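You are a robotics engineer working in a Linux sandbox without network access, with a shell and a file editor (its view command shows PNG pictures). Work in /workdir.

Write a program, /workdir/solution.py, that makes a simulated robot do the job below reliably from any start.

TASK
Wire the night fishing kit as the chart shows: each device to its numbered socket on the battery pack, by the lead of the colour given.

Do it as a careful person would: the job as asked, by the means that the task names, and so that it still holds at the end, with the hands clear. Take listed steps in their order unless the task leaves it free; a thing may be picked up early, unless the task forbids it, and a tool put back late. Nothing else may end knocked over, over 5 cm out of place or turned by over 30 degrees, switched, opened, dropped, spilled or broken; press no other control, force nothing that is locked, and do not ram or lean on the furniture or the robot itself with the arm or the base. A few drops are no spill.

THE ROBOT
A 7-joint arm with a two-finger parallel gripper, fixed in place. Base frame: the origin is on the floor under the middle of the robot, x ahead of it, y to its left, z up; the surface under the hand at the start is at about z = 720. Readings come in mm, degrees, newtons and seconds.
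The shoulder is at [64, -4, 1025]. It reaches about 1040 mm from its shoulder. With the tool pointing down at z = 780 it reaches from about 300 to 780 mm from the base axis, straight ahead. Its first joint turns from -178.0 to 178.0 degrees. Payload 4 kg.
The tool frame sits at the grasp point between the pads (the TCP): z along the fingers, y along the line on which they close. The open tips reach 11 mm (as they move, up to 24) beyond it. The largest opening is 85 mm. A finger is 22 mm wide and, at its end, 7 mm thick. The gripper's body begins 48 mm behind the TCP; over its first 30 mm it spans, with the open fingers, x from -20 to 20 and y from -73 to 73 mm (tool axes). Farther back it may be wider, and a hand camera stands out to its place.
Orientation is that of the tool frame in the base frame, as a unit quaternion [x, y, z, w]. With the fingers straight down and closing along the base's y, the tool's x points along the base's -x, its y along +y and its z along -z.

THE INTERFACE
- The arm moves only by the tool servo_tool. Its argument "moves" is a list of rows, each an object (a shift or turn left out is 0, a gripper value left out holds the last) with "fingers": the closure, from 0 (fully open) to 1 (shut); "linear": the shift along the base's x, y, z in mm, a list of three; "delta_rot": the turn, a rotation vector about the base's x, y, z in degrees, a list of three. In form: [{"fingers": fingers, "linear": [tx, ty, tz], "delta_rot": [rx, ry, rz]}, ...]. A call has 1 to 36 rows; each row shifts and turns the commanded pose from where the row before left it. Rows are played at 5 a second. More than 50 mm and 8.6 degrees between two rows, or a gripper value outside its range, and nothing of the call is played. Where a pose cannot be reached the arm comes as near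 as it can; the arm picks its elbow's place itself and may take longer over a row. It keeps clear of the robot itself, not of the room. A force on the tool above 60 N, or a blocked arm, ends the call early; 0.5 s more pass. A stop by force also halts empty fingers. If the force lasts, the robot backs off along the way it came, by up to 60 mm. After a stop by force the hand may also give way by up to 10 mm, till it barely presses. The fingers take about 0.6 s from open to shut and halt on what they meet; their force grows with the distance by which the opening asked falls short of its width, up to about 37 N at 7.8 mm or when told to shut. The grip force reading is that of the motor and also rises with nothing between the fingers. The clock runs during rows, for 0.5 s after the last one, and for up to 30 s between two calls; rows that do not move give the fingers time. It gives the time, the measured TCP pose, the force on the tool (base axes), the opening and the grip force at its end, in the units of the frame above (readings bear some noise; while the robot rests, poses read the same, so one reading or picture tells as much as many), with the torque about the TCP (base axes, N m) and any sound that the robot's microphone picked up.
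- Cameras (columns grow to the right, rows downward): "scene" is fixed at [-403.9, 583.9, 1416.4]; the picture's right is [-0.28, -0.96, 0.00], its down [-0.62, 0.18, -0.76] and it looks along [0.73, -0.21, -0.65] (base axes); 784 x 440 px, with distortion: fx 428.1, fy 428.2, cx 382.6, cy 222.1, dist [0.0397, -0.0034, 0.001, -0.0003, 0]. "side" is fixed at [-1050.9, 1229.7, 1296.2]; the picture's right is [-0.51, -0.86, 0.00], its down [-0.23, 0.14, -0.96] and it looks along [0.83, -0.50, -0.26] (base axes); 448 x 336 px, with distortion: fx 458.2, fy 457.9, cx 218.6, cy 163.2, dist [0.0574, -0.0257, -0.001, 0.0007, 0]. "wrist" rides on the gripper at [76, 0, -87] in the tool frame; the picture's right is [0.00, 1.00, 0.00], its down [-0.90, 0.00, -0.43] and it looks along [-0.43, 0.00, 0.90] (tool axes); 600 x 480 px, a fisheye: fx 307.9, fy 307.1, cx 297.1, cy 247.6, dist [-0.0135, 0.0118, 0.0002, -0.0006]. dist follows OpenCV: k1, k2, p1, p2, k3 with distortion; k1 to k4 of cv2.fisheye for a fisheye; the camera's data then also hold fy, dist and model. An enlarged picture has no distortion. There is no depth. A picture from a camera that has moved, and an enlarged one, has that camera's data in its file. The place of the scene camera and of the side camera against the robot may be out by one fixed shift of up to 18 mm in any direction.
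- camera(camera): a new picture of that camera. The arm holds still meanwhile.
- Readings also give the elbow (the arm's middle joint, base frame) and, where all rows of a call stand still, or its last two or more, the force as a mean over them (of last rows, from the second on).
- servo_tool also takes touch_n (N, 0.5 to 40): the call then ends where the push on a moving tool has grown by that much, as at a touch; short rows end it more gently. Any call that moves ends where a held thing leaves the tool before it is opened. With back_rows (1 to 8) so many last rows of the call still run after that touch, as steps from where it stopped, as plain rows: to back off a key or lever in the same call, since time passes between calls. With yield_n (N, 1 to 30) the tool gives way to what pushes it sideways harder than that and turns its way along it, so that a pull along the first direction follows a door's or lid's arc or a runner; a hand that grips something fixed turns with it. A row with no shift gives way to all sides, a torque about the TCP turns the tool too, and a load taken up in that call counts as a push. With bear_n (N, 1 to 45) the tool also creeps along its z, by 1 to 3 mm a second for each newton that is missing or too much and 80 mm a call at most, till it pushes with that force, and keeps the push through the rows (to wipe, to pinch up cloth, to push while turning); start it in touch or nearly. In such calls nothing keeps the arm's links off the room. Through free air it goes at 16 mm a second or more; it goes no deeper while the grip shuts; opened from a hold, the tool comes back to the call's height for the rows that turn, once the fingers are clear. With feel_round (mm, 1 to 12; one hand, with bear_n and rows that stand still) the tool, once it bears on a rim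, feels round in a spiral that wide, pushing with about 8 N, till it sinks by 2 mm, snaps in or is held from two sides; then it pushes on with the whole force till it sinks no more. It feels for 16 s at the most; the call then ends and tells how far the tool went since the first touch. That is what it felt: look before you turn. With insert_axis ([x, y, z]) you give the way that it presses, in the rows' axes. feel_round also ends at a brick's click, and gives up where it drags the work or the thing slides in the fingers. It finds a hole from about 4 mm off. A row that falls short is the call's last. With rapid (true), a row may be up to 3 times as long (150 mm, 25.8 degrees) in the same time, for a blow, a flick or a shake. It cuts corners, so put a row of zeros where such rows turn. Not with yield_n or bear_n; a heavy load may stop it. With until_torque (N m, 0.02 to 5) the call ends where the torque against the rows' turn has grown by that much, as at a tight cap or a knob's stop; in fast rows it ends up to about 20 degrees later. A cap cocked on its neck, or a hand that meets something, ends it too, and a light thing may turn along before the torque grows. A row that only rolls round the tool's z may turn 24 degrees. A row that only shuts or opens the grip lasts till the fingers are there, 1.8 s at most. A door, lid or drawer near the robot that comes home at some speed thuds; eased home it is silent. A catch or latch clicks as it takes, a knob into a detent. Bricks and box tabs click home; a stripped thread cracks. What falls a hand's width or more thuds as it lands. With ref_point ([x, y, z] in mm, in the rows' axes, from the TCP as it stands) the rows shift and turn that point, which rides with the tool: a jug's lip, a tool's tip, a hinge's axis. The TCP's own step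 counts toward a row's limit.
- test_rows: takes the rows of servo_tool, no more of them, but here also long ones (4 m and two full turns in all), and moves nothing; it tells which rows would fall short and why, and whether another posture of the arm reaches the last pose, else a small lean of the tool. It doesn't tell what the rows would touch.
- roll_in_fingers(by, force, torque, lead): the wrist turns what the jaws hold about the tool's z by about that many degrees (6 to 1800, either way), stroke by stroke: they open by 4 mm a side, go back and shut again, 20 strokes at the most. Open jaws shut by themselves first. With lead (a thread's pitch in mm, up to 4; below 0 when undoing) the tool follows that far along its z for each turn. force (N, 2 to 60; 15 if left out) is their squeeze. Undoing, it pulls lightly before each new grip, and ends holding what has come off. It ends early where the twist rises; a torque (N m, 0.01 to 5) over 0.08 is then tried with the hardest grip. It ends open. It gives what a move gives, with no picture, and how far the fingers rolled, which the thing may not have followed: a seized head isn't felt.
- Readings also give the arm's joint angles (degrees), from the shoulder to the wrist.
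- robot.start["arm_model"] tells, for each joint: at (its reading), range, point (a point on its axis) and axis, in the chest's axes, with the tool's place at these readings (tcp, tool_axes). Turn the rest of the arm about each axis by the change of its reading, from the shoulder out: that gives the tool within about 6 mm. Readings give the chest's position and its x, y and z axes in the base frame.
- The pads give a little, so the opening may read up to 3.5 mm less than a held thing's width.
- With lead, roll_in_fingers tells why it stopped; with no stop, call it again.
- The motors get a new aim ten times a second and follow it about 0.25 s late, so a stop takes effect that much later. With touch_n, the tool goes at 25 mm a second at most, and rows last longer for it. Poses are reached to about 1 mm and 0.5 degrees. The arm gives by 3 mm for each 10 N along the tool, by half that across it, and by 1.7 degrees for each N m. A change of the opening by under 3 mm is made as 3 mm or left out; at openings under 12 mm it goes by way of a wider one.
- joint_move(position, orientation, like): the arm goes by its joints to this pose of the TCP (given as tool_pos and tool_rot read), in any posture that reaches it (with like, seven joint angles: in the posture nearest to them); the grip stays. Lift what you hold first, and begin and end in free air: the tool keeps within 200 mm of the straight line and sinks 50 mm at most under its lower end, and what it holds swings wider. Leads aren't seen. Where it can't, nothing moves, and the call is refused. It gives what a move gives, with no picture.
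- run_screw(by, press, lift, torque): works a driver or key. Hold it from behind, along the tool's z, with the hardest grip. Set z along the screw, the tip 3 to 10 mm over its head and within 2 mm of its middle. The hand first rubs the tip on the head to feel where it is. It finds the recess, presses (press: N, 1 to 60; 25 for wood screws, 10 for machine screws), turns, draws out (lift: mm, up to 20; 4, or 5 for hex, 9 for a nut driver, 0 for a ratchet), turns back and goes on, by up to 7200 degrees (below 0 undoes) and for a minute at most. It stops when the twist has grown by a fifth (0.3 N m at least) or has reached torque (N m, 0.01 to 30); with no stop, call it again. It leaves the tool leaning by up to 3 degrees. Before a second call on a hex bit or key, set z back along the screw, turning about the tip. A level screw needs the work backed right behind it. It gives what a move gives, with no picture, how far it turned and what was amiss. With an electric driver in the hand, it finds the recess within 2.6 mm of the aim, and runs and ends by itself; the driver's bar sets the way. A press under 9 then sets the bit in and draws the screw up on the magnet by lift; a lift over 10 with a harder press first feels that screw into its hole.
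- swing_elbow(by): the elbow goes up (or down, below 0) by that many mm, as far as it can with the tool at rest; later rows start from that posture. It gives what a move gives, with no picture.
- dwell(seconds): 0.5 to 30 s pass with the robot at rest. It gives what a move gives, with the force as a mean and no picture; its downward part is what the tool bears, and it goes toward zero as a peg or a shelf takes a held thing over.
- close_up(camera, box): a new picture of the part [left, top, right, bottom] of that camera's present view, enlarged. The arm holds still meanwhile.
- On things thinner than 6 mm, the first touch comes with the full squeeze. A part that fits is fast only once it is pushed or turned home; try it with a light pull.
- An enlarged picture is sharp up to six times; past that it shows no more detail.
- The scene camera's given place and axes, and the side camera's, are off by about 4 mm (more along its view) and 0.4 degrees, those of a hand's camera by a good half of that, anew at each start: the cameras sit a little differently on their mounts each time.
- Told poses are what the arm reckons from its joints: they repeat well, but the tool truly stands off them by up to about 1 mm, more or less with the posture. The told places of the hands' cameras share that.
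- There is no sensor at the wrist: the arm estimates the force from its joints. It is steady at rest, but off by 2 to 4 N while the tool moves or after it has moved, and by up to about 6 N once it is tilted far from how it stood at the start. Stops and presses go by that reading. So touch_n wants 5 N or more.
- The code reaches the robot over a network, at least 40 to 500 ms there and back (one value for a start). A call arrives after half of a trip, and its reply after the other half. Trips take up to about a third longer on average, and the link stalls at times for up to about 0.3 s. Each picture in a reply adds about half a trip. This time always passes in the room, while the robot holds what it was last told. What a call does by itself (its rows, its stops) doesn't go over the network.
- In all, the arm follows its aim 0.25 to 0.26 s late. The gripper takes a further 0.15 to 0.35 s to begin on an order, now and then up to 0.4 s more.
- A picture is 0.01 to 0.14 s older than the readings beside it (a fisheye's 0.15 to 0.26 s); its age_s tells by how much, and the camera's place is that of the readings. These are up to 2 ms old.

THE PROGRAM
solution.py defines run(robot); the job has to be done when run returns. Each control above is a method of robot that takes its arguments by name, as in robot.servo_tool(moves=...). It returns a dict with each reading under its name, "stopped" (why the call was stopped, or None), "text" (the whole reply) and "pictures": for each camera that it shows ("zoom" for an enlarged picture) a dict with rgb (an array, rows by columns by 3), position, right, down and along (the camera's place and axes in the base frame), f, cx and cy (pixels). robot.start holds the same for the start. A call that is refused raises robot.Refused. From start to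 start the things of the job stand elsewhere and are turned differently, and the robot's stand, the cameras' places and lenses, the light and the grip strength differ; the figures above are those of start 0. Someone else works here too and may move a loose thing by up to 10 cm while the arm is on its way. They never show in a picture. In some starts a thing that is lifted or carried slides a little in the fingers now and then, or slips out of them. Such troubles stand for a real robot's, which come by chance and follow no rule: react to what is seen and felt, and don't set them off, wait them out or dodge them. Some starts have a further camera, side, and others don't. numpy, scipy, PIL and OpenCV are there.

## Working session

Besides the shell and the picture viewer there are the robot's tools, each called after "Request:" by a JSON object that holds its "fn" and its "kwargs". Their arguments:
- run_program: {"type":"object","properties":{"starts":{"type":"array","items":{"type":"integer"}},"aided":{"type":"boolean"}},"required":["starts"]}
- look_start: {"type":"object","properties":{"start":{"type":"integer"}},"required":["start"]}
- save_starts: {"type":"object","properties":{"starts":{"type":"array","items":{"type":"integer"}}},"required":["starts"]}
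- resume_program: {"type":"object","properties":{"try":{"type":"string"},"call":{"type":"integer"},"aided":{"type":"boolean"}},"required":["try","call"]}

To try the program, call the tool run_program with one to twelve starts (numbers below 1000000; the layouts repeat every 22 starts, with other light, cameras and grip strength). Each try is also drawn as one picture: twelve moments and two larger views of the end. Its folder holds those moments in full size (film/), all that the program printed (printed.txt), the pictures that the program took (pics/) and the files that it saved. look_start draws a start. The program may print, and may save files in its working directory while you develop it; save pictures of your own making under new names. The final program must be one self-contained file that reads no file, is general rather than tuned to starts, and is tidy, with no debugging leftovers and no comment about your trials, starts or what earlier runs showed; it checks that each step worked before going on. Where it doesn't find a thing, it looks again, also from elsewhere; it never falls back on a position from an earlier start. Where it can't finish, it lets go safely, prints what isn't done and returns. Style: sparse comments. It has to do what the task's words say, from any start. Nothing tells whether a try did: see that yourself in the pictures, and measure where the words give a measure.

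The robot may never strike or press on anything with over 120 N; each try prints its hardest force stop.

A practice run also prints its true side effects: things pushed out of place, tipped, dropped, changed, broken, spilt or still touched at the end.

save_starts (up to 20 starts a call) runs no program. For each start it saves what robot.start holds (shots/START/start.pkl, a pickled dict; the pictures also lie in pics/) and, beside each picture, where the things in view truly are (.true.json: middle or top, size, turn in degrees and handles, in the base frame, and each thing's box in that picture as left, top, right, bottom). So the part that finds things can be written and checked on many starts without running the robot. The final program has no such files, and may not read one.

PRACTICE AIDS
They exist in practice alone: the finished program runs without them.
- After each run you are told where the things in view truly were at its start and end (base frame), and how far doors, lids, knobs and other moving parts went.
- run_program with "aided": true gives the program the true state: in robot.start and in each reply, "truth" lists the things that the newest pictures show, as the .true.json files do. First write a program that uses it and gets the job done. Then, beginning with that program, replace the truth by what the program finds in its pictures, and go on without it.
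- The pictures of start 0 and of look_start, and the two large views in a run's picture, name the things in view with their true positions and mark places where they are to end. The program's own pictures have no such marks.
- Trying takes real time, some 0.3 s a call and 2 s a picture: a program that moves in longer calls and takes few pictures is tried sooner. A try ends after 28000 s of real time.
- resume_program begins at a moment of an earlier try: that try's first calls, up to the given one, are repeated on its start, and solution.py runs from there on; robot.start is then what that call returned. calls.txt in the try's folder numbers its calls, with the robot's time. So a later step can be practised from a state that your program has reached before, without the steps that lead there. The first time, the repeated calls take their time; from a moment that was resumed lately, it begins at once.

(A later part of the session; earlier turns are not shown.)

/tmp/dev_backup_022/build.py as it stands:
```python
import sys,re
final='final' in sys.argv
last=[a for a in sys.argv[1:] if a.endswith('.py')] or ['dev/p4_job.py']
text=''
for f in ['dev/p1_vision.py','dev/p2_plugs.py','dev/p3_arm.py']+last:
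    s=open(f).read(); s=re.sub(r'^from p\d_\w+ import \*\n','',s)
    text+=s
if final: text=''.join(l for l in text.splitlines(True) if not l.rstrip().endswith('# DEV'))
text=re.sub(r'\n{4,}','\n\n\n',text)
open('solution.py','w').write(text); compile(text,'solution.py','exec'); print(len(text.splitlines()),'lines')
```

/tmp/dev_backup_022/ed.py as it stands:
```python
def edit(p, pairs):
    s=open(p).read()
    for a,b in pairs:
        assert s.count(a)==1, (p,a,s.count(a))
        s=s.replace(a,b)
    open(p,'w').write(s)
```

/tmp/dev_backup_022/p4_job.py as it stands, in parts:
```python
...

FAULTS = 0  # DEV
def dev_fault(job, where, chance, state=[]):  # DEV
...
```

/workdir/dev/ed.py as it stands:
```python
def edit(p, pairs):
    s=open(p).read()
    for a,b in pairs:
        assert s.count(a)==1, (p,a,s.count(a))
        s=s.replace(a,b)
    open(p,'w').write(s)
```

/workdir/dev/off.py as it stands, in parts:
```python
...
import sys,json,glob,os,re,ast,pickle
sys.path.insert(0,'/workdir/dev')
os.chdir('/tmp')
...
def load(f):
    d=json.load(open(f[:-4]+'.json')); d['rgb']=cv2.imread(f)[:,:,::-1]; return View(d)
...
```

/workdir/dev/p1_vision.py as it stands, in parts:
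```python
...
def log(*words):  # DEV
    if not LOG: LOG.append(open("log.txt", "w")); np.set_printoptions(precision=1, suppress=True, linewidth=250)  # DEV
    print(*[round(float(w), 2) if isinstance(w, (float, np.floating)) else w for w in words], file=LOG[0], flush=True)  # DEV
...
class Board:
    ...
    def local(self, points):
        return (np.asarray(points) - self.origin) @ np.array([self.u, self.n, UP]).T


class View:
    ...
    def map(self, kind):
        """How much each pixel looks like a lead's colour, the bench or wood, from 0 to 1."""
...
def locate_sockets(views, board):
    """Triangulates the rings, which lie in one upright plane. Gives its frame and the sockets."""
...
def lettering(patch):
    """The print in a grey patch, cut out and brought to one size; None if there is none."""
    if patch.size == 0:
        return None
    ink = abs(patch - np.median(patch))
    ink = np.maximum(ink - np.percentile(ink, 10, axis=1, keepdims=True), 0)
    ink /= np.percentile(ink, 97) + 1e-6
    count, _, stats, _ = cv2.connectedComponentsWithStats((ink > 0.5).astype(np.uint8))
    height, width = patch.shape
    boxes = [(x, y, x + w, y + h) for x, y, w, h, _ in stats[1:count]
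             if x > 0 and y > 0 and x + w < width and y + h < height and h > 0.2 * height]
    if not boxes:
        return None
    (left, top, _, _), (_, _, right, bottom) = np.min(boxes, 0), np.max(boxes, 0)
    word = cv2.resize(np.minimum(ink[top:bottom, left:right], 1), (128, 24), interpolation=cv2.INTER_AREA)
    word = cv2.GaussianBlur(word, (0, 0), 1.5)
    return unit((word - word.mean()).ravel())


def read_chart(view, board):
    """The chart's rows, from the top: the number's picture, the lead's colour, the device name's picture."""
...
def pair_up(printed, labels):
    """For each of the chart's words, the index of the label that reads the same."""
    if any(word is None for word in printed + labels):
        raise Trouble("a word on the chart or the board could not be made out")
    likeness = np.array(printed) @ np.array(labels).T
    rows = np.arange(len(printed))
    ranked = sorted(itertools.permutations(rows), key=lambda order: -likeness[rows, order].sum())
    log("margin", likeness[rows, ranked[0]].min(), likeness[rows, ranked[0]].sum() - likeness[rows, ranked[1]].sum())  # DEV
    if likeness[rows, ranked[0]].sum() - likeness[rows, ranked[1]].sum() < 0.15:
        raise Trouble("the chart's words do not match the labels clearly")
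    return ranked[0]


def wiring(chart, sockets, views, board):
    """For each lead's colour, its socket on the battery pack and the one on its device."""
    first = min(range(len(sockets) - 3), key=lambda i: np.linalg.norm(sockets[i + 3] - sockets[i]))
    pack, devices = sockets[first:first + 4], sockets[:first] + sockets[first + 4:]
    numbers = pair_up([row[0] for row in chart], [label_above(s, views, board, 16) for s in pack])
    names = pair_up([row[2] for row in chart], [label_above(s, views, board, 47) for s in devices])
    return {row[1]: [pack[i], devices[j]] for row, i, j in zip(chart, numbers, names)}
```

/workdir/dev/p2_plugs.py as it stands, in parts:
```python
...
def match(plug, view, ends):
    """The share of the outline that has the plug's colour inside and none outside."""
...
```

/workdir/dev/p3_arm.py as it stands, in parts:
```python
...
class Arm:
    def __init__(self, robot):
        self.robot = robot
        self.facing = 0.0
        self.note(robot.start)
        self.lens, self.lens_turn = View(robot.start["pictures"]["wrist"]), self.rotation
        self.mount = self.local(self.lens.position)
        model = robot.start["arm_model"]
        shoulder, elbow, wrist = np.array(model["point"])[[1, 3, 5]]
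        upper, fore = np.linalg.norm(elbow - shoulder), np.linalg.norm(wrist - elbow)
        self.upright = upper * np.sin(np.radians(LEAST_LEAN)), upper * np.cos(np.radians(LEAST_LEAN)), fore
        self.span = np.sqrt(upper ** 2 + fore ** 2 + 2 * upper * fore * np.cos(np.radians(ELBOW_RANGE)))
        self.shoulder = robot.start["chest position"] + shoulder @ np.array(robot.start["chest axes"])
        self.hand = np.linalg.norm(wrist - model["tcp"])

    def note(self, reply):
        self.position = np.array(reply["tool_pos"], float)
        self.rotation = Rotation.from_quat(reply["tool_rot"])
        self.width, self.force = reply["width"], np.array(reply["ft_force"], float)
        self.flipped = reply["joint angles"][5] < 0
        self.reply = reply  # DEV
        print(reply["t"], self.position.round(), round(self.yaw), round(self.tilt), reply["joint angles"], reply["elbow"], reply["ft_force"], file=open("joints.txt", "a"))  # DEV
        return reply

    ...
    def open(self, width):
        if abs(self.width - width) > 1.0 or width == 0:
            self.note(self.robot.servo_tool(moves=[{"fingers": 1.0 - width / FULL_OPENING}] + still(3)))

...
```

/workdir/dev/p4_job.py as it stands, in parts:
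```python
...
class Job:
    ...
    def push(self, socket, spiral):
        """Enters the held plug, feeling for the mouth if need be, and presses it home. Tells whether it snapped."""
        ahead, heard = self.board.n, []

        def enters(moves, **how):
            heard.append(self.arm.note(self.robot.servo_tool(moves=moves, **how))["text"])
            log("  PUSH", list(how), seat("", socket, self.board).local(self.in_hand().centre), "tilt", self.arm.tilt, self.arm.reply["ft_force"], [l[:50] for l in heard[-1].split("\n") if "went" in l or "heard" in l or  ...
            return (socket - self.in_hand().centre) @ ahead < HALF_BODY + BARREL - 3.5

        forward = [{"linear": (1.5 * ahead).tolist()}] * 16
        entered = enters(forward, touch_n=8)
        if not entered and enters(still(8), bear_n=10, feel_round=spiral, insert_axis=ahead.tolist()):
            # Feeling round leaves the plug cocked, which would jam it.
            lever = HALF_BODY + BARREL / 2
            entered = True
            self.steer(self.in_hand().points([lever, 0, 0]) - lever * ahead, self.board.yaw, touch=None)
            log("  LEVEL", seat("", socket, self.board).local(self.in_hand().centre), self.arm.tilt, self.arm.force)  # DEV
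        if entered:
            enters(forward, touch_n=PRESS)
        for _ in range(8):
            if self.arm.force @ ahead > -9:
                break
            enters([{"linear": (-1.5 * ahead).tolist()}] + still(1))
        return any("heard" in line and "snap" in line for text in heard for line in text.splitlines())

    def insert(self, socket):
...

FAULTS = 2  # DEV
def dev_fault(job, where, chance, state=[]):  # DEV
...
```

```bash
cd /workdir; for d in runs/025_start*; do echo "== $d"; grep -E "TROUBLE|MISSED|UNTANGLE|LOOSE|READ|STOPPED|refused|CLOSE|lined|FELL" $d/log.txt | cut -c1-150; grep -B1 -A6 "^TOW" $d/log.txt | grep -E "SURVEY|TOW|shut|STOP" | cut -c1-150;  awk '/^TOW/{f=1} f&&/^SURVEY/{print;f=0}' $d/log.txt | cut -c1-150; done; grep -h -B1 -A1 LEVEL runs/025_start20{43,41}/log.txt | cut -c1-130 | head -32
```

```text
== runs/025_start2010
  STOPPED stopped in row 15: the force on the tool changed by as much as was asked; the commanded pose now lies on the row's line, as far along as the
  CLOSE LOOK red [False, True]
UNTANGLE red None grip [  11.7 -165.6  744.6] 97.13 w 22 -> [-157.4 -227.4  744.6] 10
  lined up 0.0 0.73
SURVEY t 525.7 {'g': 'XX', 'b': 'XX', 'w': '-X', 'r': '-X'} ['w(5,-130,62,q0.98)', 'r(145,-128,-75,q0.97)']
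TOW white 277.1 1.0
  shut 13.3 41.2 [-0.2, 0.8, -0.1]
  STOPPED stopped in row 15: the force on the tool changed by as much as was asked; the commanded pose now lies on the row's line, as far along as the
SURVEY t 583.6 {'g': 'XX', 'b': 'XX', 'w': '--', 'r': '-X'} ['w(332,-209,-30,q0.97)', 'w(53,-131,40,q0.87)', 'r(144,-128,-76,q0.74)']
== runs/025_start2017
UNTANGLE red [ 174.6 -109.9  726.5] grip [ 174.7 -157.8  744.6] -5.17 w 22 -> [ 301.6 -217.   744.6] 10
  lined up 0.0 0.73
== runs/025_start2033
TROUBLE <run_path>.HemmedIn: the plug is hemmed in ['connect', 'inspect']
  STOPPED stopped in row 15: the force on the tool changed by as much as was asked; the commanded pose now lies on the row's line, as far along as the
UNTANGLE red [  59.1 -151.2  726.5] grip [ -12.5 -152.1  744.6] -52.33 w 22 -> [-116.3 -212.3  744.6] 10
  lined up 1.0 0.72
SURVEY t 595.9 {'g': 'XX', 'b': 'XX', 'w': 'XX', 'r': '-X'} ['r(145,-138,-106,q0.96)']
TOW red -165.58 -1.0
  shut 12.9 36.5 [-1.1, 2.4, 3.4]
  STOPPED stopped in row 15: the force on the tool changed by as much as was asked; the commanded pose now lies on the row's line, as far along as the
SURVEY t 653.9 {'g': 'XX', 'b': 'XX', 'w': 'XX', 'r': '--'} ['r(47,-154,-113,q1.00)', 'r(-331,-201,41,q0.90)']
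SURVEY t 653.9 {'g': 'XX', 'b': 'XX', 'w': 'XX', 'r': '--'} ['r(47,-154,-113,q1.00)', 'r(-331,-201,41,q0.90)']
== runs/025_start2041
  MISSED
UNTANGLE green [-123.1 -145.7  726.5] grip [ -49.  -167.3  744.6] 67.08 w 22 -> [  96.2 -234.5  744.6] 10
  lined up 0.0 0.72
SURVEY t 517.5 {'g': '-X', 'b': '-X', 'w': 'XX', 'r': 'XX'} ['g(-137,-135,73,q1.00)', 'b(-20,-152,-58,q0.85)']
TOW blue -277.49 -1.0
  shut 12.9 35.1 [-1.2, 1.0, 1.6]
SURVEY t 571.2 {'g': '-X', 'b': '--', 'w': 'XX', 'r': 'XX'} ['g(-137,-134,74,q1.00)', 'b(-19,-153,-50,q0.86)', 'b(-331,-208,28,q0.73)']
SURVEY t 571.2 {'g': '-X', 'b': '--', 'w': 'XX', 'r': 'XX'} ['g(-137,-134,74,q1.00)', 'b(-19,-153,-50,q0.86)', 'b(-331,-208,28,q0.73)']
== runs/025_start2043
UNTANGLE green [-110.8  -72.5  726.5] grip [-118.5 -160.2  744.6] -6.62 w 22 -> [-274.4 -250.1  744.6] 10
  lined up 0.0 0.74
UNTANGLE green [  -6.4 -142.5  726.5] grip [  23.3 -166.   744.6] 43.33 w 22 -> [  74.7 -227.3  744.6] 10
  lined up -0.5 0.73
SURVEY t 599.6 {'g': '-X', 'b': 'XX', 'w': 'XX', 'r': 'XX'} ['g(-103,-115,53,q0.81)']
TOW green 167.59 1.0
  shut 12.9 33.0 [1.1, -2.0, 0.7]
SURVEY t 659.1 {'g': '--', 'b': 'XX', 'w': 'XX', 'r': 'XX'} ['g(332,-210,-33,q0.99)', 'g(-6,-142,54,q0.81)']
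SURVEY t 659.1 {'g': '--', 'b': 'XX', 'w': 'XX', 'r': 'XX'} ['g(332,-210,-33,q0.99)', 'g(-6,-142,54,q0.81)']
  PUSH ['bear_n', 'feel_round', 'insert_axis'] [-2.9  0.2 -0.9] tilt 11.14 [-1.0, -1.1, 0.2] ['t: 313.6', 'the tool went since the
  LEVEL [-3.1  0.2 -1.1] 11.48 [-0.4 -1.  -0.2]
  PUSH ['touch_n'] [ 1.7 -0.2 -1.2] tilt 10.78 [-0.9, -1.1, -1.1] ['t: 318.5', 'heard: snap', 'stopped in row 14: the force on the
--
  PUSH ['bear_n', 'feel_round', 'insert_axis'] [-1.9 -0.4 -1.8] tilt 10.33 [-0.3, 0.0, 0.8] ['t: 451.3', 'the tool went since the 
  LEVEL [-2.  -0.4 -2.3] 11.48 [-1.2 -0.5  2.3]
  PUSH ['touch_n'] [ 3.  -0.5 -2.3] tilt 11.25 [-1.8, 0.0, 1.7] ['t: 456.2', 'heard: snap', 'stopped in row 14: the force on the t
--
  PUSH ['bear_n', 'feel_round', 'insert_axis'] [-1.7 -0.9 -1.1] tilt 8.42 [-15.0, -0.7, 9.7] ['t: 303.6', 'the tool went since the
  LEVEL [ 1.3 -0.5 -2.2] 11.38 [-11.    1.3   7.3]
  PUSH ['touch_n'] [ 2.6 -0.4 -1.8] tilt 9.72 [-4.3, -1.6, 1.8] ['t: 307.6', 'stopped in row 11: the force on the tool changed b']
--
  PUSH ['bear_n', 'feel_round', 'insert_axis'] [-2.3 -0.7  0.3] tilt 4.09 [-16.2, -0.7, -1.6] ['t: 331.9', 'the tool went since th
  LEVEL [-1.9 -0.2 -2. ] 11.02 [-10.2   2.9   0.7]
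  PUSH ['touch_n'] [ 2.5 -0.4 -1.4] tilt 9.78 [-4.1, -2.4, 1.5] ['t: 336.3', 'heard: snap', 'stopped in row 12: the force on the t
--
  PUSH ['bear_n', 'feel_round', 'insert_axis'] [-1.8 -0.2 -1.7] tilt 10.6 [-12.2, -5.4, 10.5] ['t: 412.1', 'the tool went since th
  LEVEL [-1.4  0.1 -2.2] 11.53 [-11.2  -2.7  11.1]
  PUSH ['touch_n'] [ 2.3  0.2 -1.9] tilt 9.84 [-5.7, -3.9, 1.5] ['t: 416.2', 'heard: snap', 'stopped in row 11: the force on the t
--
  PUSH ['bear_n', 'feel_round', 'insert_axis'] [-2.5  0.  -0.1] tilt 6.93 [-2.1, 0.4, -1.3] ['t: 498.5', 'the tool went since the 
  LEVEL [-2.5  0.1 -1.6] 10.65 [-3.3 -2.8  2.3]
  PUSH ['touch_n'] [ 2.2 -0.2 -1.7] tilt 10.25 [-3.4, -1.3, 0.9] ['t: 503.0', 'heard: snap', 'stopped in row 14: the force on the 
--
  PUSH ['bear_n', 'feel_round', 'insert_axis'] [-2.7  0.  -0.5] tilt 7.79 [-3.0, 0.8, -1.6] ['t: 799.4', 'the tool went since the 
  LEVEL [-2.8  0.3 -1.6] 10.74 [-2.7  0.7 -0.3]
  PUSH ['touch_n'] [ 1.8  0.  -1.5] tilt 10.16 [-4.0, 0.1, 1.9] ['t: 803.6', 'heard: snap', 'stopped in row 12: the force on the t
```

```bash
cd /workdir; cat > /tmp/e6.py <<'EOF'
import sys; sys.path.insert(0,'/workdir/dev')
from ed import edit
edit('/workdir/dev/p3_arm.py',[
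('''        self.facing = 0.0
''','''        self.facing, self.snaps = 0.0, 0
'''),
('''        self.flipped = reply["joint angles"][5] < 0
''','''        self.flipped = reply["joint angles"][5] < 0
        self.snaps += any("heard" in line and "snap" in line for line in reply.get("text", "").splitlines())
'''),
])
edit('/workdir/dev/p4_job.py',[
('''FAULTS = 2  # DEV''','''FAULTS = 0  # DEV'''),
('''        ahead, heard = self.board.n, []
''','''        arm, ahead, snaps = self.arm, self.board.n, self.arm.snaps
'''),
('''            heard.append(self.arm.note(self.robot.servo_tool(moves=moves, **how))["text"])
''','''            arm.note(self.robot.servo_tool(moves=moves, **how))
'''),
('''for l in heard[-1].split''','''for l in arm.reply["text"].split'''),
('''            if self.arm.force @ ahead > -9:
''','''            if arm.force @ ahead > -9:
'''),
('''        return any("heard" in line and "snap" in line for text in heard for line in text.splitlines())
''','''        return arm.snaps > snaps
'''),
('''            # Feeling round leaves the plug cocked, which would jam it.
''','''            # A cocked plug jams, so level it first.
'''),
])
EOF
python3 /tmp/e6.py; python3 dev/build.py; python3 -c "
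import pickle; s=pickle.load(open('/workdir/shots/0/start.pkl','rb')); print(type(s.get('text')), list(s))"
```

```text
1485 lines
<class 'str'> ['stopped', 'text', 't', 'tool_pos', 'tool_rot', 'ft_force', 'ft_torque', 'width', 'gripper_force', 'joint angles', 'elbow', 'chest position', 'chest axes', 'pictures', 'arm_model']
```

Request:
{"fn": "run_program", "kwargs": {"starts": [3300,3301,3303,3304,3305,3306,3311,3313,3316,3318,3319,3321]}}

```text
start 3300: the program ran to its end; ended at 654 s after 336 calls; force stops 0; side effects: none; picture: runs/026_start3300/film.png
truly, at the start (base frame, mm): blue lead middle [246.0, 354.0, 723.0]; blue plug middle [306.0, 468.0, 726.0], turned -61.0 degrees; blue plug middle [375.0, 339.0, 726.0], turned -60.0 degrees; red lead middle [456.0, 95.0, 723.0]; red plug middle [436.0, 222.0, 726.0], turned -25.0 degrees; red plug middle [567.0, 162.0, 726.0], turned -25.0 degrees; green lead middle [14.0, 506.0, 723.0]; green plug middle [-1.0, 634.0, 726.0], turned -28.0 degrees; green plug middle [127.0, 568.0, 726.0], turned -27.0 degrees; white lead middle [342.0, 254.0, 724.0]; white plug middle [358.0, 382.0, 726.0], turned -42.0 degrees; white plug middle [467.0, 286.0, 726.0], turned -42.0 degrees
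truly, at the end (base frame, mm): blue lead middle [202.0, 530.0, 751.0]; blue plug middle [174.0, 683.0, 770.0], turned -45.0 degrees; blue plug middle [356.0, 500.0, 770.0], turned -45.0 degrees; red lead middle [271.0, 457.0, 744.0]; red plug middle [253.0, 604.0, 770.0], turned -45.0 degrees; red plug middle [418.0, 438.0, 770.0], turned -45.0 degrees; green lead middle [346.0, 384.0, 743.0]; green plug middle [325.0, 531.0, 770.0], turned -45.0 degrees; green plug middle [488.0, 368.0, 770.0], turned -45.0 degrees; white lead middle [415.0, 319.0, 743.0]; white plug middle [387.0, 469.0, 769.0], turned -45.0 degrees; white plug middle [566.0, 290.0, 770.0], turned -45.0 degrees; scrap tray middle [134.0, 898.0, 732.0], turned -45.0 degrees; rusty gear middle [-177.0, 771.0, 729.0], turned -45.0 degrees; brass gear middle [42.0, 990.0, 729.0], turned -45.0 degrees
All four leads are plugged in as the chart shows.
t 653.6 {'red': 0, 'green': 0, 'blue': 1, 'white': 0}

start 3301: the program ran to its end; ended at 659 s after 339 calls; force stops 0; side effects: none; picture: runs/026_start3301/film.png
truly, at the start (base frame, mm): blue lead middle [427.0, 299.0, 723.0]; blue plug middle [522.0, 387.0, 726.0], turned -81.0 degrees; blue plug middle [544.0, 245.0, 726.0], turned -81.0 degrees; red lead middle [340.0, -94.0, 723.0]; red plug middle [452.0, -29.0, 726.0], turned -94.0 degrees; red plug middle [442.0, -173.0, 726.0], turned -94.0 degrees; green lead middle [371.0, 416.0, 724.0]; green plug middle [496.0, 445.0, 726.0], turned -111.0 degrees; green plug middle [445.0, 310.0, 727.0], turned -112.0 degrees; white lead middle [433.0, 116.0, 723.0]; white plug middle [552.0, 165.0, 726.0], turned -102.0 degrees; white plug middle [523.0, 24.0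, 726.0], turned -102.0 degrees
truly, at the end (base frame, mm): blue lead middle [519.0, 335.0, 744.0]; blue plug middle [606.0, 460.0, 770.0], turned -90.0 degrees; blue plug middle [606.0, 203.0, 770.0], turned -93.0 degrees; red lead middle [513.0, 231.0, 747.0]; red plug middle [606.0, 348.0, 770.0], turned -90.0 degrees; red plug middle [606.0, 114.0, 770.0], turned -90.0 degrees; green lead middle [510.0, 138.0, 759.0]; green plug middle [606.0, 15.0, 770.0], turned -90.0 degrees; green plug middle [606.0, 246.0, 770.0], turned 90.0 degrees; white lead middle [518.0, 31.0, 746.0]; white plug middle [606.0, 158.0, 770.0], turned -90.0 degrees; white plug middle [606.0, -95.0, 770.0], turned -90.0 degrees; scrap tray middle [730.0, 640.0, 732.0], turned -90.0 degrees; brass gear middle [730.0, 770.0, 729.0], turned -90.0 degrees; rusty gear middle [420.0, 770.0, 729.0], turned -90.0 degrees; wiring chart middle [899.0, 196.0, 853.0], turned -92.0 degrees
All four leads are plugged in as the chart shows.
t 659.2 {'red': 0, 'green': 1, 'blue': 0, 'white': 0}

start 3303: the program ran to its end; ended at 765 s after 371 calls; force stops 0; side effects: none; picture: runs/026_start3303/film.png
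truly, at the start (base frame, mm): blue lead middle [150.0, 484.0, 724.0]; blue plug middle [188.0, 608.0, 726.0], turned -50.0 degrees; blue plug middle [278.0, 495.0, 727.0], turned -50.0 degrees; red lead middle [417.0, 268.0, 723.0]; red plug middle [378.0, 391.0, 726.0], turned -16.0 degrees; red plug middle [517.0, 350.0, 726.0], turned -16.0 degrees; green lead middle [127.0, 557.0, 724.0]; green plug middle [128.0, 686.0, 726.0], turned -34.0 degrees; green plug middle [247.0, 605.0, 726.0], turned -34.0 degrees; white lead middle [273.0, 451.0, 723.0]; white plug middle [305.0, 576.0, 726.0], turned -48.0 degrees; white plug middle [401.0, 468.0, 726.0], turned -48.0 degrees
truly, at the end (base frame, mm): blue lead middle [203.0, 602.0, 746.0]; blue plug middle [174.0, 754.0, 770.0], turned -45.0 degrees; blue plug middle [356.0, 571.0, 770.0], turned -45.0 degrees; red lead middle [269.0, 527.0, 745.0]; red plug middle [253.0, 674.0, 770.0], turned -45.0 degrees; red plug middle [418.0, 509.0, 770.0], turned -45.0 degrees; green lead middle [341.0, 456.0, 744.0]; green plug middle [325.0, 602.0, 770.0], turned -45.0 degrees; green plug middle [488.0, 439.0, 769.0], turned -46.0 degrees; white lead middle [418.0, 388.0, 742.0]; white plug middle [387.0, 540.0, 770.0], turned -45.0 degrees; white plug middle [566.0, 361.0, 770.0], turned -45.0 degrees; wiring chart middle [582.0, 766.0, 853.0], turned -45.0 degrees
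All four leads are plugged in as the chart shows.
t 764.5 {'red': 2, 'green': 0, 'blue': 0, 'white': 0}

start 3304: the program ran to its end; ended at 795 s after 343 calls; force stops 0; side effects: none; picture: runs/026_start3304/film.png
truly, at the start (base frame, mm): blue lead middle [199.0, 405.0, 723.0]; blue plug middle [240.0, 528.0, 726.0], turned -52.0 degrees; blue plug middle [328.0, 414.0, 726.0], turned -52.0 degrees; red lead middle [355.0, 123.0, 723.0]; red plug middle [403.0, 243.0, 727.0], turned -54.0 degrees; red plug middle [484.0, 124.0, 726.0], turned -56.0 degrees; green lead middle [82.0, 586.0, 723.0]; green plug middle [129.0, 706.0, 726.0], turned -55.0 degrees; green plug middle [211.0, 588.0, 726.0], turned -55.0 degrees; white lead middle [362.0, 268.0, 723.0]; white plug middle [393.0, 393.0, 726.0], turned -48.0 degrees; white plug middle [490.0, 287.0, 726.0], turned -48.0 degrees
truly, at the end (base frame, mm): blue lead middle [239.0, 496.0, 745.0]; blue plug middle [209.0, 648.0, 770.0], turned -45.0 degrees; blue plug middle [391.0, 465.0, 770.0], turned -45.0 degrees; red lead middle [305.0, 422.0, 745.0]; red plug middle [288.0, 568.0, 770.0], turned -45.0 degrees; red plug middle [454.0, 403.0, 770.0], turned -45.0 degrees; green lead middle [377.0, 350.0, 744.0]; green plug middle [360.0, 496.0, 770.0], turned -45.0 degrees; green plug middle [524.0, 333.0, 770.0], turned -45.0 degrees; white lead middle [455.0, 280.0, 743.0]; white plug middle [423.0, 434.0, 770.0], turned -44.0 degrees; white plug middle [602.0, 255.0, 770.0], turned -45.0 degrees; wiring chart middle [613.0, 652.0, 853.0], turned -46.0 degrees
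All four leads are plugged in as the chart shows.
t 795.2 {'red': 1, 'green': 0, 'blue': 0, 'white': 0}

start 3305: the program ran to its end; ended at 687 s after 317 calls; force stops 0; side effects: none; picture: runs/026_start3305/film.png
truly, at the start (base frame, mm): blue lead middle [304.0, 386.0, 724.0]; blue plug middle [313.0, 517.0, 726.0], turned -37.0 degrees; blue plug middle [425.0, 426.0, 726.0], turned -38.0 degrees; red lead middle [439.0, 209.0, 723.0]; red plug middle [536.0, 293.0, 726.0], turned -87.0 degrees; red plug middle [554.0, 148.0, 726.0], turned -83.0 degrees; green lead middle [49.0, 575.0, 723.0]; green plug middle [78.0, 700.0, 726.0], turned -47.0 degrees; green plug middle [176.0, 595.0, 726.0], turned -47.0 degrees; white lead middle [340.0, 317.0, 723.0]; white plug middle [361.0, 443.0, 726.0], turned -39.0 degrees; white plug middle [467.0, 348.0, 726.0], turned -48.0 degrees
truly, at the end (base frame, mm): blue lead middle [240.0, 567.0, 744.0]; blue plug middle [209.0, 718.0, 770.0], turned -45.0 degrees; blue plug middle [392.0, 536.0, 770.0], turned -45.0 degrees; red lead middle [305.0, 503.0, 745.0]; red plug middle [288.0, 639.0, 770.0], turned -45.0 degrees; red plug middle [454.0, 474.0, 770.0], turned -45.0 degrees; green lead middle [375.0, 419.0, 749.0]; green plug middle [360.0, 567.0, 770.0], turned -45.0 degrees; green plug middle [524.0, 404.0, 770.0], turned -45.0 degrees; white lead middle [450.0, 354.0, 745.0]; white plug middle [423.0, 505.0, 770.0], turned -45.0 degrees; white plug middle [601.0, 326.0, 770.0], turned -45.0 degrees; scrap tray middle [170.0, 933.0, 732.0], turned -45.0 degrees; rusty gear middle [-141.0, 806.0, 729.0], turned -45.0 degrees; brass gear middle [78.0, 1025.0, 729.0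], turned -45.0 degrees; wiring chart middle [602.0, 738.0, 853.0], turned -43.0 degrees
All four leads are plugged in as the chart shows.
t 686.6 {'red': 0, 'green': 0, 'blue': 0, 'white': 0}

start 3306: the program ran to its end; ended at 759 s after 345 calls; force stops 0; side effects: none; picture: runs/026_start3306/film.png
truly, at the start (base frame, mm): blue lead middle [137.0, 424.0, 723.0]; blue plug middle [154.0, 552.0, 726.0], turned -41.0 degrees; blue plug middle [262.0, 457.0, 726.0], turned -41.0 degrees; red lead middle [315.0, 271.0, 724.0]; red plug middle [375.0, 390.0, 726.0], turned -59.0 degrees; red plug middle [440.0, 261.0, 726.0], turned -58.0 degrees; green lead middle [6.0, 611.0, 723.0]; green plug middle [26.0, 739.0, 726.0], turned -43.0 degrees; green plug middle [132.0, 641.0, 726.0], turned -43.0 degrees; white lead middle [314.0, 269.0, 723.0]; white plug middle [272.0, 386.0, 726.0], turned -20.0 degrees; white plug middle [417.0, 355.0, 726.0], turned -16.0 degrees
truly, at the end (base frame, mm): blue lead middle [168.0, 566.0, 748.0]; blue plug middle [138.0, 718.0, 770.0], turned -45.0 degrees; blue plug middle [321.0, 536.0, 770.0], turned -45.0 degrees; red lead middle [234.0, 491.0, 748.0]; red plug middle [218.0, 639.0, 770.0], turned -45.0 degrees; red plug middle [383.0, 474.0, 770.0], turned -45.0 degrees; green lead middle [304.0, 419.0, 749.0]; green plug middle [290.0, 567.0, 770.0], turned -45.0 degrees; green plug middle [453.0, 404.0, 770.0], turned -45.0 degrees; white lead middle [380.0, 353.0, 747.0]; white plug middle [352.0, 505.0, 770.0], turned -45.0 degrees; white plug middle [531.0, 326.0, 770.0], turned -45.0 degrees; scrap tray middle [99.0, 933.0, 732.0], turned -45.0 degrees; rusty gear middle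 [-212.0, 806.0, 729.0], turned -45.0 degrees; brass gear middle [7.0, 1025.0, 729.0], turned -45.0 degrees
All four leads are plugged in as the chart shows.
t 758.5 {'red': 0, 'green': 0, 'blue': 2, 'white': 0}

start 3311: the program ran to its end; ended at 739 s after 357 calls; force stops 0; side effects: none; picture: runs/026_start3311/film.png
truly, at the start (base frame, mm): blue lead middle [290.0, 395.0, 723.0]; blue plug middle [355.0, 507.0, 726.0], turned -64.0 degrees; blue plug middle [417.0, 377.0, 726.0], turned -64.0 degrees; red lead middle [452.0, 243.0, 724.0]; red plug middle [500.0, 364.0, 726.0], turned -54.0 degrees; red plug middle [580.0, 244.0, 726.0], turned -56.0 degrees; green lead middle [151.0, 511.0, 723.0]; green plug middle [104.0, 631.0, 726.0], turned -13.0 degrees; green plug middle [244.0, 600.0, 726.0], turned -13.0 degrees; white lead middle [468.0, 301.0, 723.0]; white plug middle [495.0, 428.0, 726.0], turned -44.0 degrees; white plug middle [595.0, 325.0, 726.0], turned -46.0 degrees
truly, at the end (base frame, mm): blue lead middle [310.0, 570.0, 748.0]; blue plug middle [280.0, 718.0, 770.0], turned -45.0 degrees; blue plug middle [462.0, 536.0, 770.0], turned -45.0 degrees; red lead middle [375.0, 490.0, 749.0]; red plug middle [359.0, 639.0, 770.0], turned -44.0 degrees; red plug middle [524.0, 474.0, 770.0], turned -45.0 degrees; green lead middle [447.0, 420.0, 747.0]; green plug middle [431.0, 567.0, 770.0], turned -45.0 degrees; green plug middle [594.0, 404.0, 770.0], turned -45.0 degrees; white lead middle [520.0, 353.0, 747.0]; white plug middle [493.0, 505.0, 770.0], turned -45.0 degrees; white plug middle [672.0, 326.0, 770.0], turned -45.0 degrees; scrap tray middle [240.0, 933.0, 732.0], turned -45.0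 degrees; rusty gear middle [-71.0, 806.0, 729.0], turned -45.0 degrees; brass gear middle [148.0, 1025.0, 729.0], turned -45.0 degrees; wiring chart middle [679.0, 731.0, 853.0], turned -44.0 degrees
All four leads are plugged in as the chart shows.
t 739.3 {'red': 0, 'green': 0, 'blue': 1, 'white': 0}

start 3313: the program ran to its end; ended at 754 s after 323 calls; force stops 0; side effects: none; picture: runs/026_start3313/film.png
truly, at the start (base frame, mm): blue lead middle [447.0, 337.0, 723.0]; blue plug middle [568.0, 383.0, 726.0], turned -103.0 degrees; blue plug middle [536.0, 242.0, 726.0], turned -103.0 degrees; red lead middle [461.0, 13.0, 724.0]; red plug middle [572.0, 76.0, 726.0], turned -94.0 degrees; red plug middle [564.0, -68.0, 726.0], turned -96.0 degrees; green lead middle [435.0, 508.0, 723.0]; green plug middle [564.0, 517.0, 726.0], turned -120.0 degrees; green plug middle [491.0, 392.0, 726.0], turned -120.0 degrees; white lead middle [458.0, 61.0, 723.0]; white plug middle [569.0, 133.0, 726.0], turned -90.0 degrees; white plug middle [561.0, -11.0, 726.0], turned -91.0 degrees
truly, at the end (base frame, mm): blue lead middle [519.0, 331.0, 747.0]; blue plug middle [606.0, 460.0, 770.0], turned -90.0 degrees; blue plug middle [606.0, 202.0, 770.0], turned -90.0 degrees; red lead middle [513.0, 231.0, 746.0]; red plug middle [606.0, 347.0, 770.0], turned -89.0 degrees; red plug middle [606.0, 114.0, 770.0], turned -90.0 degrees; green lead middle [512.0, 131.0, 749.0]; green plug middle [606.0, 246.0, 770.0], turned -90.0 degrees; green plug middle [606.0, 15.0, 770.0], turned -90.0 degrees; white lead middle [518.0, 32.0, 746.0]; white plug middle [606.0, 158.0, 770.0], turned -90.0 degrees; white plug middle [606.0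, -95.0, 770.0], turned -90.0 degrees; scrap tray middle [730.0, 640.0, 732.0], turned -90.0 degrees; brass gear middle [730.0, 770.0, 729.0], turned -90.0 degrees; rusty gear middle [420.0, 770.0, 729.0], turned -90.0 degrees; wiring chart middle [899.0, 204.0, 853.0], turned -90.0 degrees
All four leads are plugged in as the chart shows.
t 754.1 {'red': 0, 'green': 0, 'blue': 0, 'white': 0}

start 3316: the program ran to its end; ended at 827 s after 435 calls; force stops 0; side effects: none; picture: runs/026_start3316/film.png
truly, at the start (base frame, mm): blue lead middle [373.0, 151.0, 723.0]; blue plug middle [480.0, 222.0, 726.0], turned -90.0 degrees; blue plug middle [480.0, 78.0, 726.0], turned -90.0 degrees; red lead middle [334.0, -87.0, 723.0]; red plug middle [452.0, -34.0, 726.0], turned -100.0 degrees; red plug middle [427.0, -176.0, 726.0], turned -100.0 degrees; green lead middle [320.0, 306.0, 723.0]; green plug middle [443.0, 347.0, 726.0], turned -105.0 degrees; green plug middle [404.0, 208.0, 727.0], turned -106.0 degrees; white lead middle [397.0, 126.0, 724.0]; white plug middle [516.0, 178.0, 726.0], turned -101.0 degrees; white plug middle [490.0, 36.0, 726.0], turned -101.0 degrees
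truly, at the end (base frame, mm): blue lead middle [470.0, 233.0, 744.0]; blue plug middle [556.0, 360.0, 770.0], turned -90.0 degrees; blue plug middle [556.0, 102.0, 770.0], turned -90.0 degrees; red lead middle [464.0, 131.0, 744.0]; red plug middle [556.0, 248.0, 769.0], turned -89.0 degrees; red plug middle [556.0, 14.0, 770.0], turned -90.0 degrees; green lead middle [462.0, 30.0, 747.0]; green plug middle [556.0, 146.0, 770.0], turned -90.0 degrees; green plug middle [556.0, -85.0, 770.0], turned -90.0 degrees; white lead middle [467.0, -69.0, 744.0]; white plug middle [556.0, 58.0, 770.0], turned -90.0 degrees; white plug middle [556.0, -195.0, 770.0], turned -90.0 degrees; scrap tray middle [680.0, 540.0, 732.0], turned -90.0 degrees; rusty gear middle [370.0, 670.0, 729.0], turned -90.0 degrees; brass gear middle [680.0, 670.0, 729.0], turned -90.0 degrees; wiring chart middle [848.0, 113.0, 853.0], turned -89.0 degrees
All four leads are plugged in as the chart shows.
t 827.2 {'red': 0, 'green': 4, 'blue': 1, 'white': 0}

start 3318: the program ran to its end; ended at 682 s after 360 calls; force stops 0; side effects: none; picture: runs/026_start3318/film.png
truly, at the start (base frame, mm): blue lead middle [127.0, 473.0, 723.0]; blue plug middle [133.0, 602.0, 726.0], turned -36.0 degrees; blue plug middle [249.0, 516.0, 726.0], turned -36.0 degrees; red lead middle [328.0, 192.0, 723.0]; red plug middle [323.0, 321.0, 727.0], turned -31.0 degrees; red plug middle [445.0, 246.0, 726.0], turned -32.0 degrees; green lead middle [-57.0, 665.0, 723.0]; green plug middle [18.0, 770.0, 726.0], turned -70.0 degrees; green plug middle [69.0, 635.0, 726.0], turned -70.0 degrees; white lead middle [261.0, 341.0, 723.0]; white plug middle [330.0, 450.0, 726.0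], turned -66.0 degrees; white plug middle [388.0, 319.0, 726.0], turned -66.0 degrees
truly, at the end (base frame, mm): blue lead middle [168.0, 566.0, 745.0]; blue plug middle [138.0, 718.0, 770.0], turned -45.0 degrees; blue plug middle [321.0, 536.0, 770.0], turned -45.0 degrees; red lead middle [234.0, 492.0, 745.0]; red plug middle [217.0, 639.0, 770.0], turned -45.0 degrees; red plug middle [383.0, 474.0, 770.0], turned -45.0 degrees; green lead middle [306.0, 420.0, 744.0]; green plug middle [290.0, 567.0, 770.0], turned -45.0 degrees; green plug middle [453.0, 404.0, 770.0], turned -45.0 degrees; white lead middle [382.0, 350.0, 743.0]; white plug middle [352.0, 504.0, 770.0], turned -42.0 degrees; white plug middle [531.0, 326.0, 770.0], turned -45.0 degrees; wiring chart middle [571.0, 704.0, 853.0], turned -45.0 degrees
All four leads are plugged in as the chart shows.
t 682.3 {'red': 2, 'green': 0, 'blue': 0, 'white': 0}

start 3319: the program ran to its end; ended at 737 s after 361 calls; force stops 0; side effects: none; picture: runs/026_start3319/film.png
truly, at the start (base frame, mm): blue lead middle [371.0, 148.0, 724.0]; blue plug middle [427.0, 263.0, 727.0], turned -63.0 degrees; blue plug middle [503.0, 137.0, 726.0], turned -63.0 degrees; red lead middle [405.0, -265.0, 723.0]; red plug middle [518.0, -204.0, 726.0], turned -96.0 degrees; red plug middle [504.0, -347.0, 726.0], turned -96.0 degrees; green lead middle [398.0, 276.0, 723.0]; green plug middle [512.0, 336.0, 726.0], turned -96.0 degrees; green plug middle [497.0, 193.0, 726.0], turned -96.0 degrees; white lead middle [338.0, -15.0, 723.0]; white plug middle [438.0, 60.0, 726.0], turned -86.0 degrees; white plug middle [451.0, -65.0, 726.0], turned -83.0 degrees
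truly, at the end (base frame, mm): blue lead middle [469.0, 231.0, 746.0]; blue plug middle [556.0, 360.0, 770.0], turned -90.0 degrees; blue plug middle [556.0, 102.0, 769.0], turned -90.0 degrees; red lead middle [464.0, 131.0, 745.0]; red plug middle [556.0, 248.0, 770.0], turned -90.0 degrees; red plug middle [556.0, 14.0, 770.0], turned -90.0 degrees; green lead middle [463.0, 31.0, 746.0]; green plug middle [556.0, 146.0, 770.0], turned -90.0 degrees; green plug middle [556.0, -85.0, 770.0], turned -90.0 degrees; white lead middle [468.0, -68.0, 745.0]; white plug middle [556.0, 58.0, 770.0], turned -90.0 degrees; white plug middle [556.0, -195.0, 770.0], turned -90.0 degrees; scrap tray middle [680.0, 540.0, 732.0], turned -90.0 degrees; rusty gear middle [370.0, 670.0, 729.0], turned -90.0 degrees; brass gear middle [680.0, 670.0, 729.0], turned -90.0 degrees; wiring chart middle [854.0, 114.0, 853.0], turned -90.0 degrees
All four leads are plugged in as the chart shows.
t 737.0 {'red': 0, 'green': 2, 'blue': 0, 'white': 0}

start 3321: the program ran to its end; ended at 644 s after 340 calls; force stops 0; side effects: none; picture: runs/026_start3321/film.png
truly, at the start (base frame, mm): blue lead middle [186.0, 462.0, 723.0]; blue plug middle [236.0, 581.0, 726.0], turned -57.0 degrees; blue plug middle [315.0, 461.0, 726.0], turned -57.0 degrees; red lead middle [508.0, 141.0, 723.0]; red plug middle [476.0, 266.0, 726.0], turned -20.0 degrees; red plug middle [612.0, 218.0, 726.0], turned -20.0 degrees; green lead middle [51.0, 641.0, 723.0]; green plug middle [92.0, 763.0, 726.0], turned -52.0 degrees; green plug middle [179.0, 649.0, 726.0], turned -52.0 degrees; white lead middle [372.0, 334.0, 723.0]; white plug middle [406.0, 458.0, 726.0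], turned -49.0 degrees; white plug middle [500.0, 349.0, 726.0], turned -49.0 degrees
truly, at the end (base frame, mm): blue lead middle [239.0, 566.0, 746.0]; blue plug middle [209.0, 718.0, 770.0], turned -45.0 degrees; blue plug middle [392.0, 536.0, 770.0], turned -45.0 degrees; red lead middle [304.0, 492.0, 746.0]; red plug middle [288.0, 639.0, 769.0], turned -45.0 degrees; red plug middle [454.0, 474.0, 770.0], turned -45.0 degrees; green lead middle [376.0, 419.0, 745.0]; green plug middle [361.0, 567.0, 770.0], turned -44.0 degrees; green plug middle [523.0, 403.0, 769.0], turned -46.0 degrees; white lead middle [450.0, 353.0, 746.0]; white plug middle [423.0, 505.0, 770.0], turned -45.0 degrees; white plug middle [602.0, 326.0, 770.0], turned -45.0 degrees; scrap tray middle [170.0, 933.0, 732.0], turned -45.0 degrees; rusty gear middle [-141.0, 806.0, 729.0], turned -45.0 degrees; brass gear middle [78.0, 1025.0, 729.0], turned -45.0 degrees
All four leads are plugged in as the chart shows.
t 643.6 {'red': 0, 'green': 0, 'blue': 1, 'white': 0}
```

```bash
cd /workdir; for d in runs/026_start*; do echo "== $d"; grep -E "TROUBLE|MISSED|UNTANGLE|LOOSE|READ|STOPPED|refused|CLOSE|FELL|TOW" $d/log.txt | cut -c1-125; done; grep -h "^margin" runs/02[3-6]_start*/log.txt | sort -k2 -n | head -4;  grep -h "^margin" runs/02[3-6]_start*/log.txt | sort -k3 -n | head -3; grep -h "^shift" runs/02[3-6]_start*/log.txt | awk '{print $NF}' | sort -n | head -3; grep -h "  seated" runs/026_start*/log.txt | awk '{print $NF}' | sort -n | head -3
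```

```text
== runs/026_start3300
UNTANGLE blue [  17.  -139.6  726.5] grip [ -94.5 -177.5  744.6] 102.03 w 22 -> [-176.6 -234.6  744.6] 10
== runs/026_start3301
UNTANGLE green [-189.2 -114.3  726.5] grip [-181.7 -161.6  744.6] 11.91 w 22 -> [-285.5 -221.8  744.6] 10
== runs/026_start3303
UNTANGLE red [ 122.2 -125.7  726.5] grip [ 149.7 -176.7  744.6] 25.23 w 22 -> [ 276.6 -235.9  744.6] 10
UNTANGLE red [ 144.9 -121.8  726.5] grip [   4.6 -165.   744.6] 90.92 w 22 -> [-169.3 -211.6  744.6] 10
== runs/026_start3304
  FELL SHORT [ 0.4  0.6 -0.7] 0.25 [10.1, 50.4, -40.1, 95.7, -132.7, -39.5, -27.2] []
UNTANGLE red [225.  -99.5 726.5] grip [ 178.5 -162.1  744.6] -33.59 w 22 -> [ 357.8 -146.5  744.6] 10
  FELL SHORT [-0.6  0.  -0.7] 0.29 [53.6, 51.7, -32.1, 86.2, -134.7, -44.6, -60.0] []
== runs/026_start3305
== runs/026_start3306
TROUBLE <run_path>.HemmedIn: the plug is hemmed in ['connect', 'inspect']
UNTANGLE blue [-146.5 -117.3  726.5] grip [-122.4 -158.8  744.6] 27.12 w 22 -> [-156.3 -231.2  744.6] 10
== runs/026_start3311
UNTANGLE blue [ -75.8 -107.   726.5] grip [ -94.9 -161.7  744.6] -14.97 w 22 -> [-193.3 -230.3  744.6] 10
== runs/026_start3313
== runs/026_start3316
TROUBLE <run_path>.Trouble: another lead is caught between the fingers ['connect', 'pick', 'check_hold']
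TROUBLE <run_path>.Trouble: another lead is caught between the fingers ['connect', 'pick', 'check_hold']
TROUBLE <run_path>.Trouble: another lead is caught between the fingers ['connect', 'pick', 'check_hold']
UNTANGLE blue [-139.2  -90.8  726.5] grip [-111.5 -207.3  744.6] 61.8 w 22 -> [  46.1 -234.9  744.6] 10
UNTANGLE green [-259.  -126.2  726.5] grip [-243.7 -161.   744.6] 22.78 w 22 -> [-264.2 -217.4  744.6] 10
== runs/026_start3318
UNTANGLE red [ 184.1 -106.5  726.5] grip [ 177.9 -164.1  744.6] -10.31 w 22 -> [ 304.7 -223.4  744.6] 10
UNTANGLE red [ 281.7 -129.8  726.5] grip [ 330.  -161.9  744.6] 59.73 w 22 -> [ 402.5 -128.2  744.6] 10
== runs/026_start3319
UNTANGLE green [-108.9  -74.   726.5] grip [-114.8 -161.6  744.6] -10.68 w 22 -> [-270.5 -251.8  744.6] 10
UNTANGLE green [-105.  -111.8  726.5] grip [ -25.8 -169.1  744.6] 61.96 w 22 -> [ 143.4 -230.5  744.6] 10
== runs/026_start3321
UNTANGLE blue [-160.5  -88.2  726.5] grip [-150.7 -124.9  744.6] 13.45 w 22 -> [-241.4 -167.   744.6] 10
  FELL SHORT [-0.7 -1.6 -2.2] 0.41 [52.0, 63.4, -44.5, 77.6, -132.2, -58.0, -47.3] []
margin 0.03 0.86
margin 0.04 0.89
margin 0.04 0.9
margin 0.06 0.9
margin 0.98 0.73
margin 0.98 0.74
margin 0.98 0.74
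0.98
0.98
0.98
0.8
0.81
0.84
```

```bash
cd /workdir; for d in runs/02[2-6]_start*; do awk -v d=$d '/^margin/{k++; if($2<0.8) print d,k,$0}' $d/log.txt; done; cd dev; cat > t22.py <<'EOF'
from off import *
import p1_vision as P
def reading(d):
    d='/workdir/runs/'+d
    fs=sorted((f for f in glob.glob(d+'/pics/*_zoom.png')),key=lambda f:int(os.path.basename(f).split('_')[0]))[1:7]
    b=[l for l in open(d+'/log.txt') if l.startswith('board')][-1]
    m=re.match(r'board \[(.*?)\] (\S+) (.*)',b)
    board=Board(np.array(m[1].split(),float),float(m[2]))
    views=[load(f) for f in fs]
    board,sockets=locate_sockets(views[:5],board)
    board=Board(np.mean([sockets[0], sockets[-1]], 0) * [1, 1, 0], board.yaw)
    return views,board,sockets
if __name__=='__main__':
  rows=[]
  old=P.lettering
  for d in sys.argv[1:]:
    views,board,sockets=reading(d)
    got=[]
    def spy(patch):
        w=old(patch); got.append((patch,w)); return w
    P.lettering=spy
    chart=P.read_chart(views[5],board); P.wiring(chart,sockets,views[:5],board)
    top=[cv2.resize(p,(92,50),interpolation=cv2.INTER_AREA) for p,w in got]
    bot=[cv2.resize(np.clip(w.reshape(24,128)*3000+90,0,255),(92,30)) for p,w in got]
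    rows+=[np.hstack(top),np.hstack(bot)]
  cv2.imwrite('/workdir/v/m.png',np.vstack(rows).astype(np.uint8))
EOF
python3 t22.py $(cd ../runs; for d in 02[2-6]_start*; do awk -v d=$d '/^margin/{if($2<0.8) print d}' $d/log.txt; done | sort -u -t_ -k2 | head -6)
```

```text
runs/022_start1021 2 margin 0.02 0.83
runs/024_start2033 2 margin 0.04 0.9
runs/024_start2041 2 margin 0.03 0.86
runs/025_start2033 2 margin 0.04 0.89
runs/025_start2041 2 margin 0.06 0.9
```

View /workdir/v/m.png

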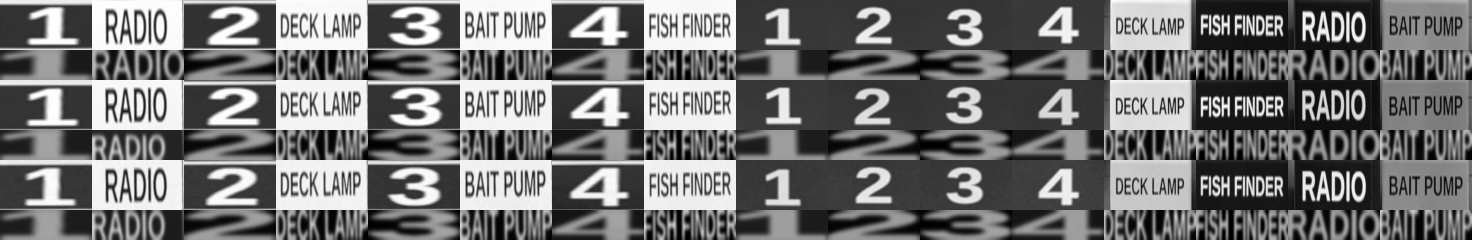

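```bash
cd /workdir; cat > /tmp/e7.py <<'EOF'
import sys; sys.path.insert(0,'/workdir/dev')
from ed import edit
edit('/workdir/dev/p1_vision.py',[
('''    (left, top, _, _), (_, _, right, bottom) = np.min(boxes, 0), np.max(boxes, 0)
''','''    boxes = np.array(boxes)
    line = boxes[np.argsort(boxes[:, 1])[len(boxes) // 2], 1::2]
    boxes = boxes[abs(boxes[:, 1::2] - line).max(1) < 0.12 * height]
    (left, top, _, _), (_, _, right, bottom) = boxes.min(0), boxes.max(0)
'''),
('''likeness[rows, ranked[1]].sum() < 0.15:''','''likeness[rows, ranked[1]].sum() < 0.4:'''),
])
EOF
python3 /tmp/e7.py; cd dev; cat > t23.py <<'EOF'
from t22 import *
from multiprocessing import Pool
def one(d):
    got=[]
    P.log=lambda *w: got.append(w[1:])
    try:
        views,board,sockets=reading(d)
        w=P.wiring(P.read_chart(views[5],board),sockets,views[:5],board)
        ok={c:[round(board.local(s)[0]/11) for s in v] for c,v in w.items()}=={'green':[-6,15],'blue':[-2,-25],'white':[2,25],'red':[6,-15]}
    except Exception as e: return d,repr(e),0,0
    return d,ok,min(g[0] for g in got),min(g[1] for g in got)
ds=sorted(os.path.basename(d) for d in glob.glob('/workdir/runs/02[0-6]_start*'))
with Pool(2) as p: R=p.map(one,ds)
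print(len(R),sum(r[1] is True for r in R)); [print(r) for r in sorted(R,key=lambda r:r[2])[:5]]; print(min(r[3] for r in R))
EOF
OMP_NUM_THREADS=1 python3 t23.py
```

```text
61 61
('024_start2041', True, np.float64(0.020571435565556503), np.float64(0.7723386669618666))
('022_start1017', True, np.float64(0.847351174313189), np.float64(0.7519827452946495))
('026_start3305', True, np.float64(0.8651680354022702), np.float64(0.7825438484587028))
('023_start2008', True, np.float64(0.8681810816779767), np.float64(0.7792647824921151))
('023_start2003', True, np.float64(0.8784569178345727), np.float64(0.7449165840033078))
0.7445891346895079
```

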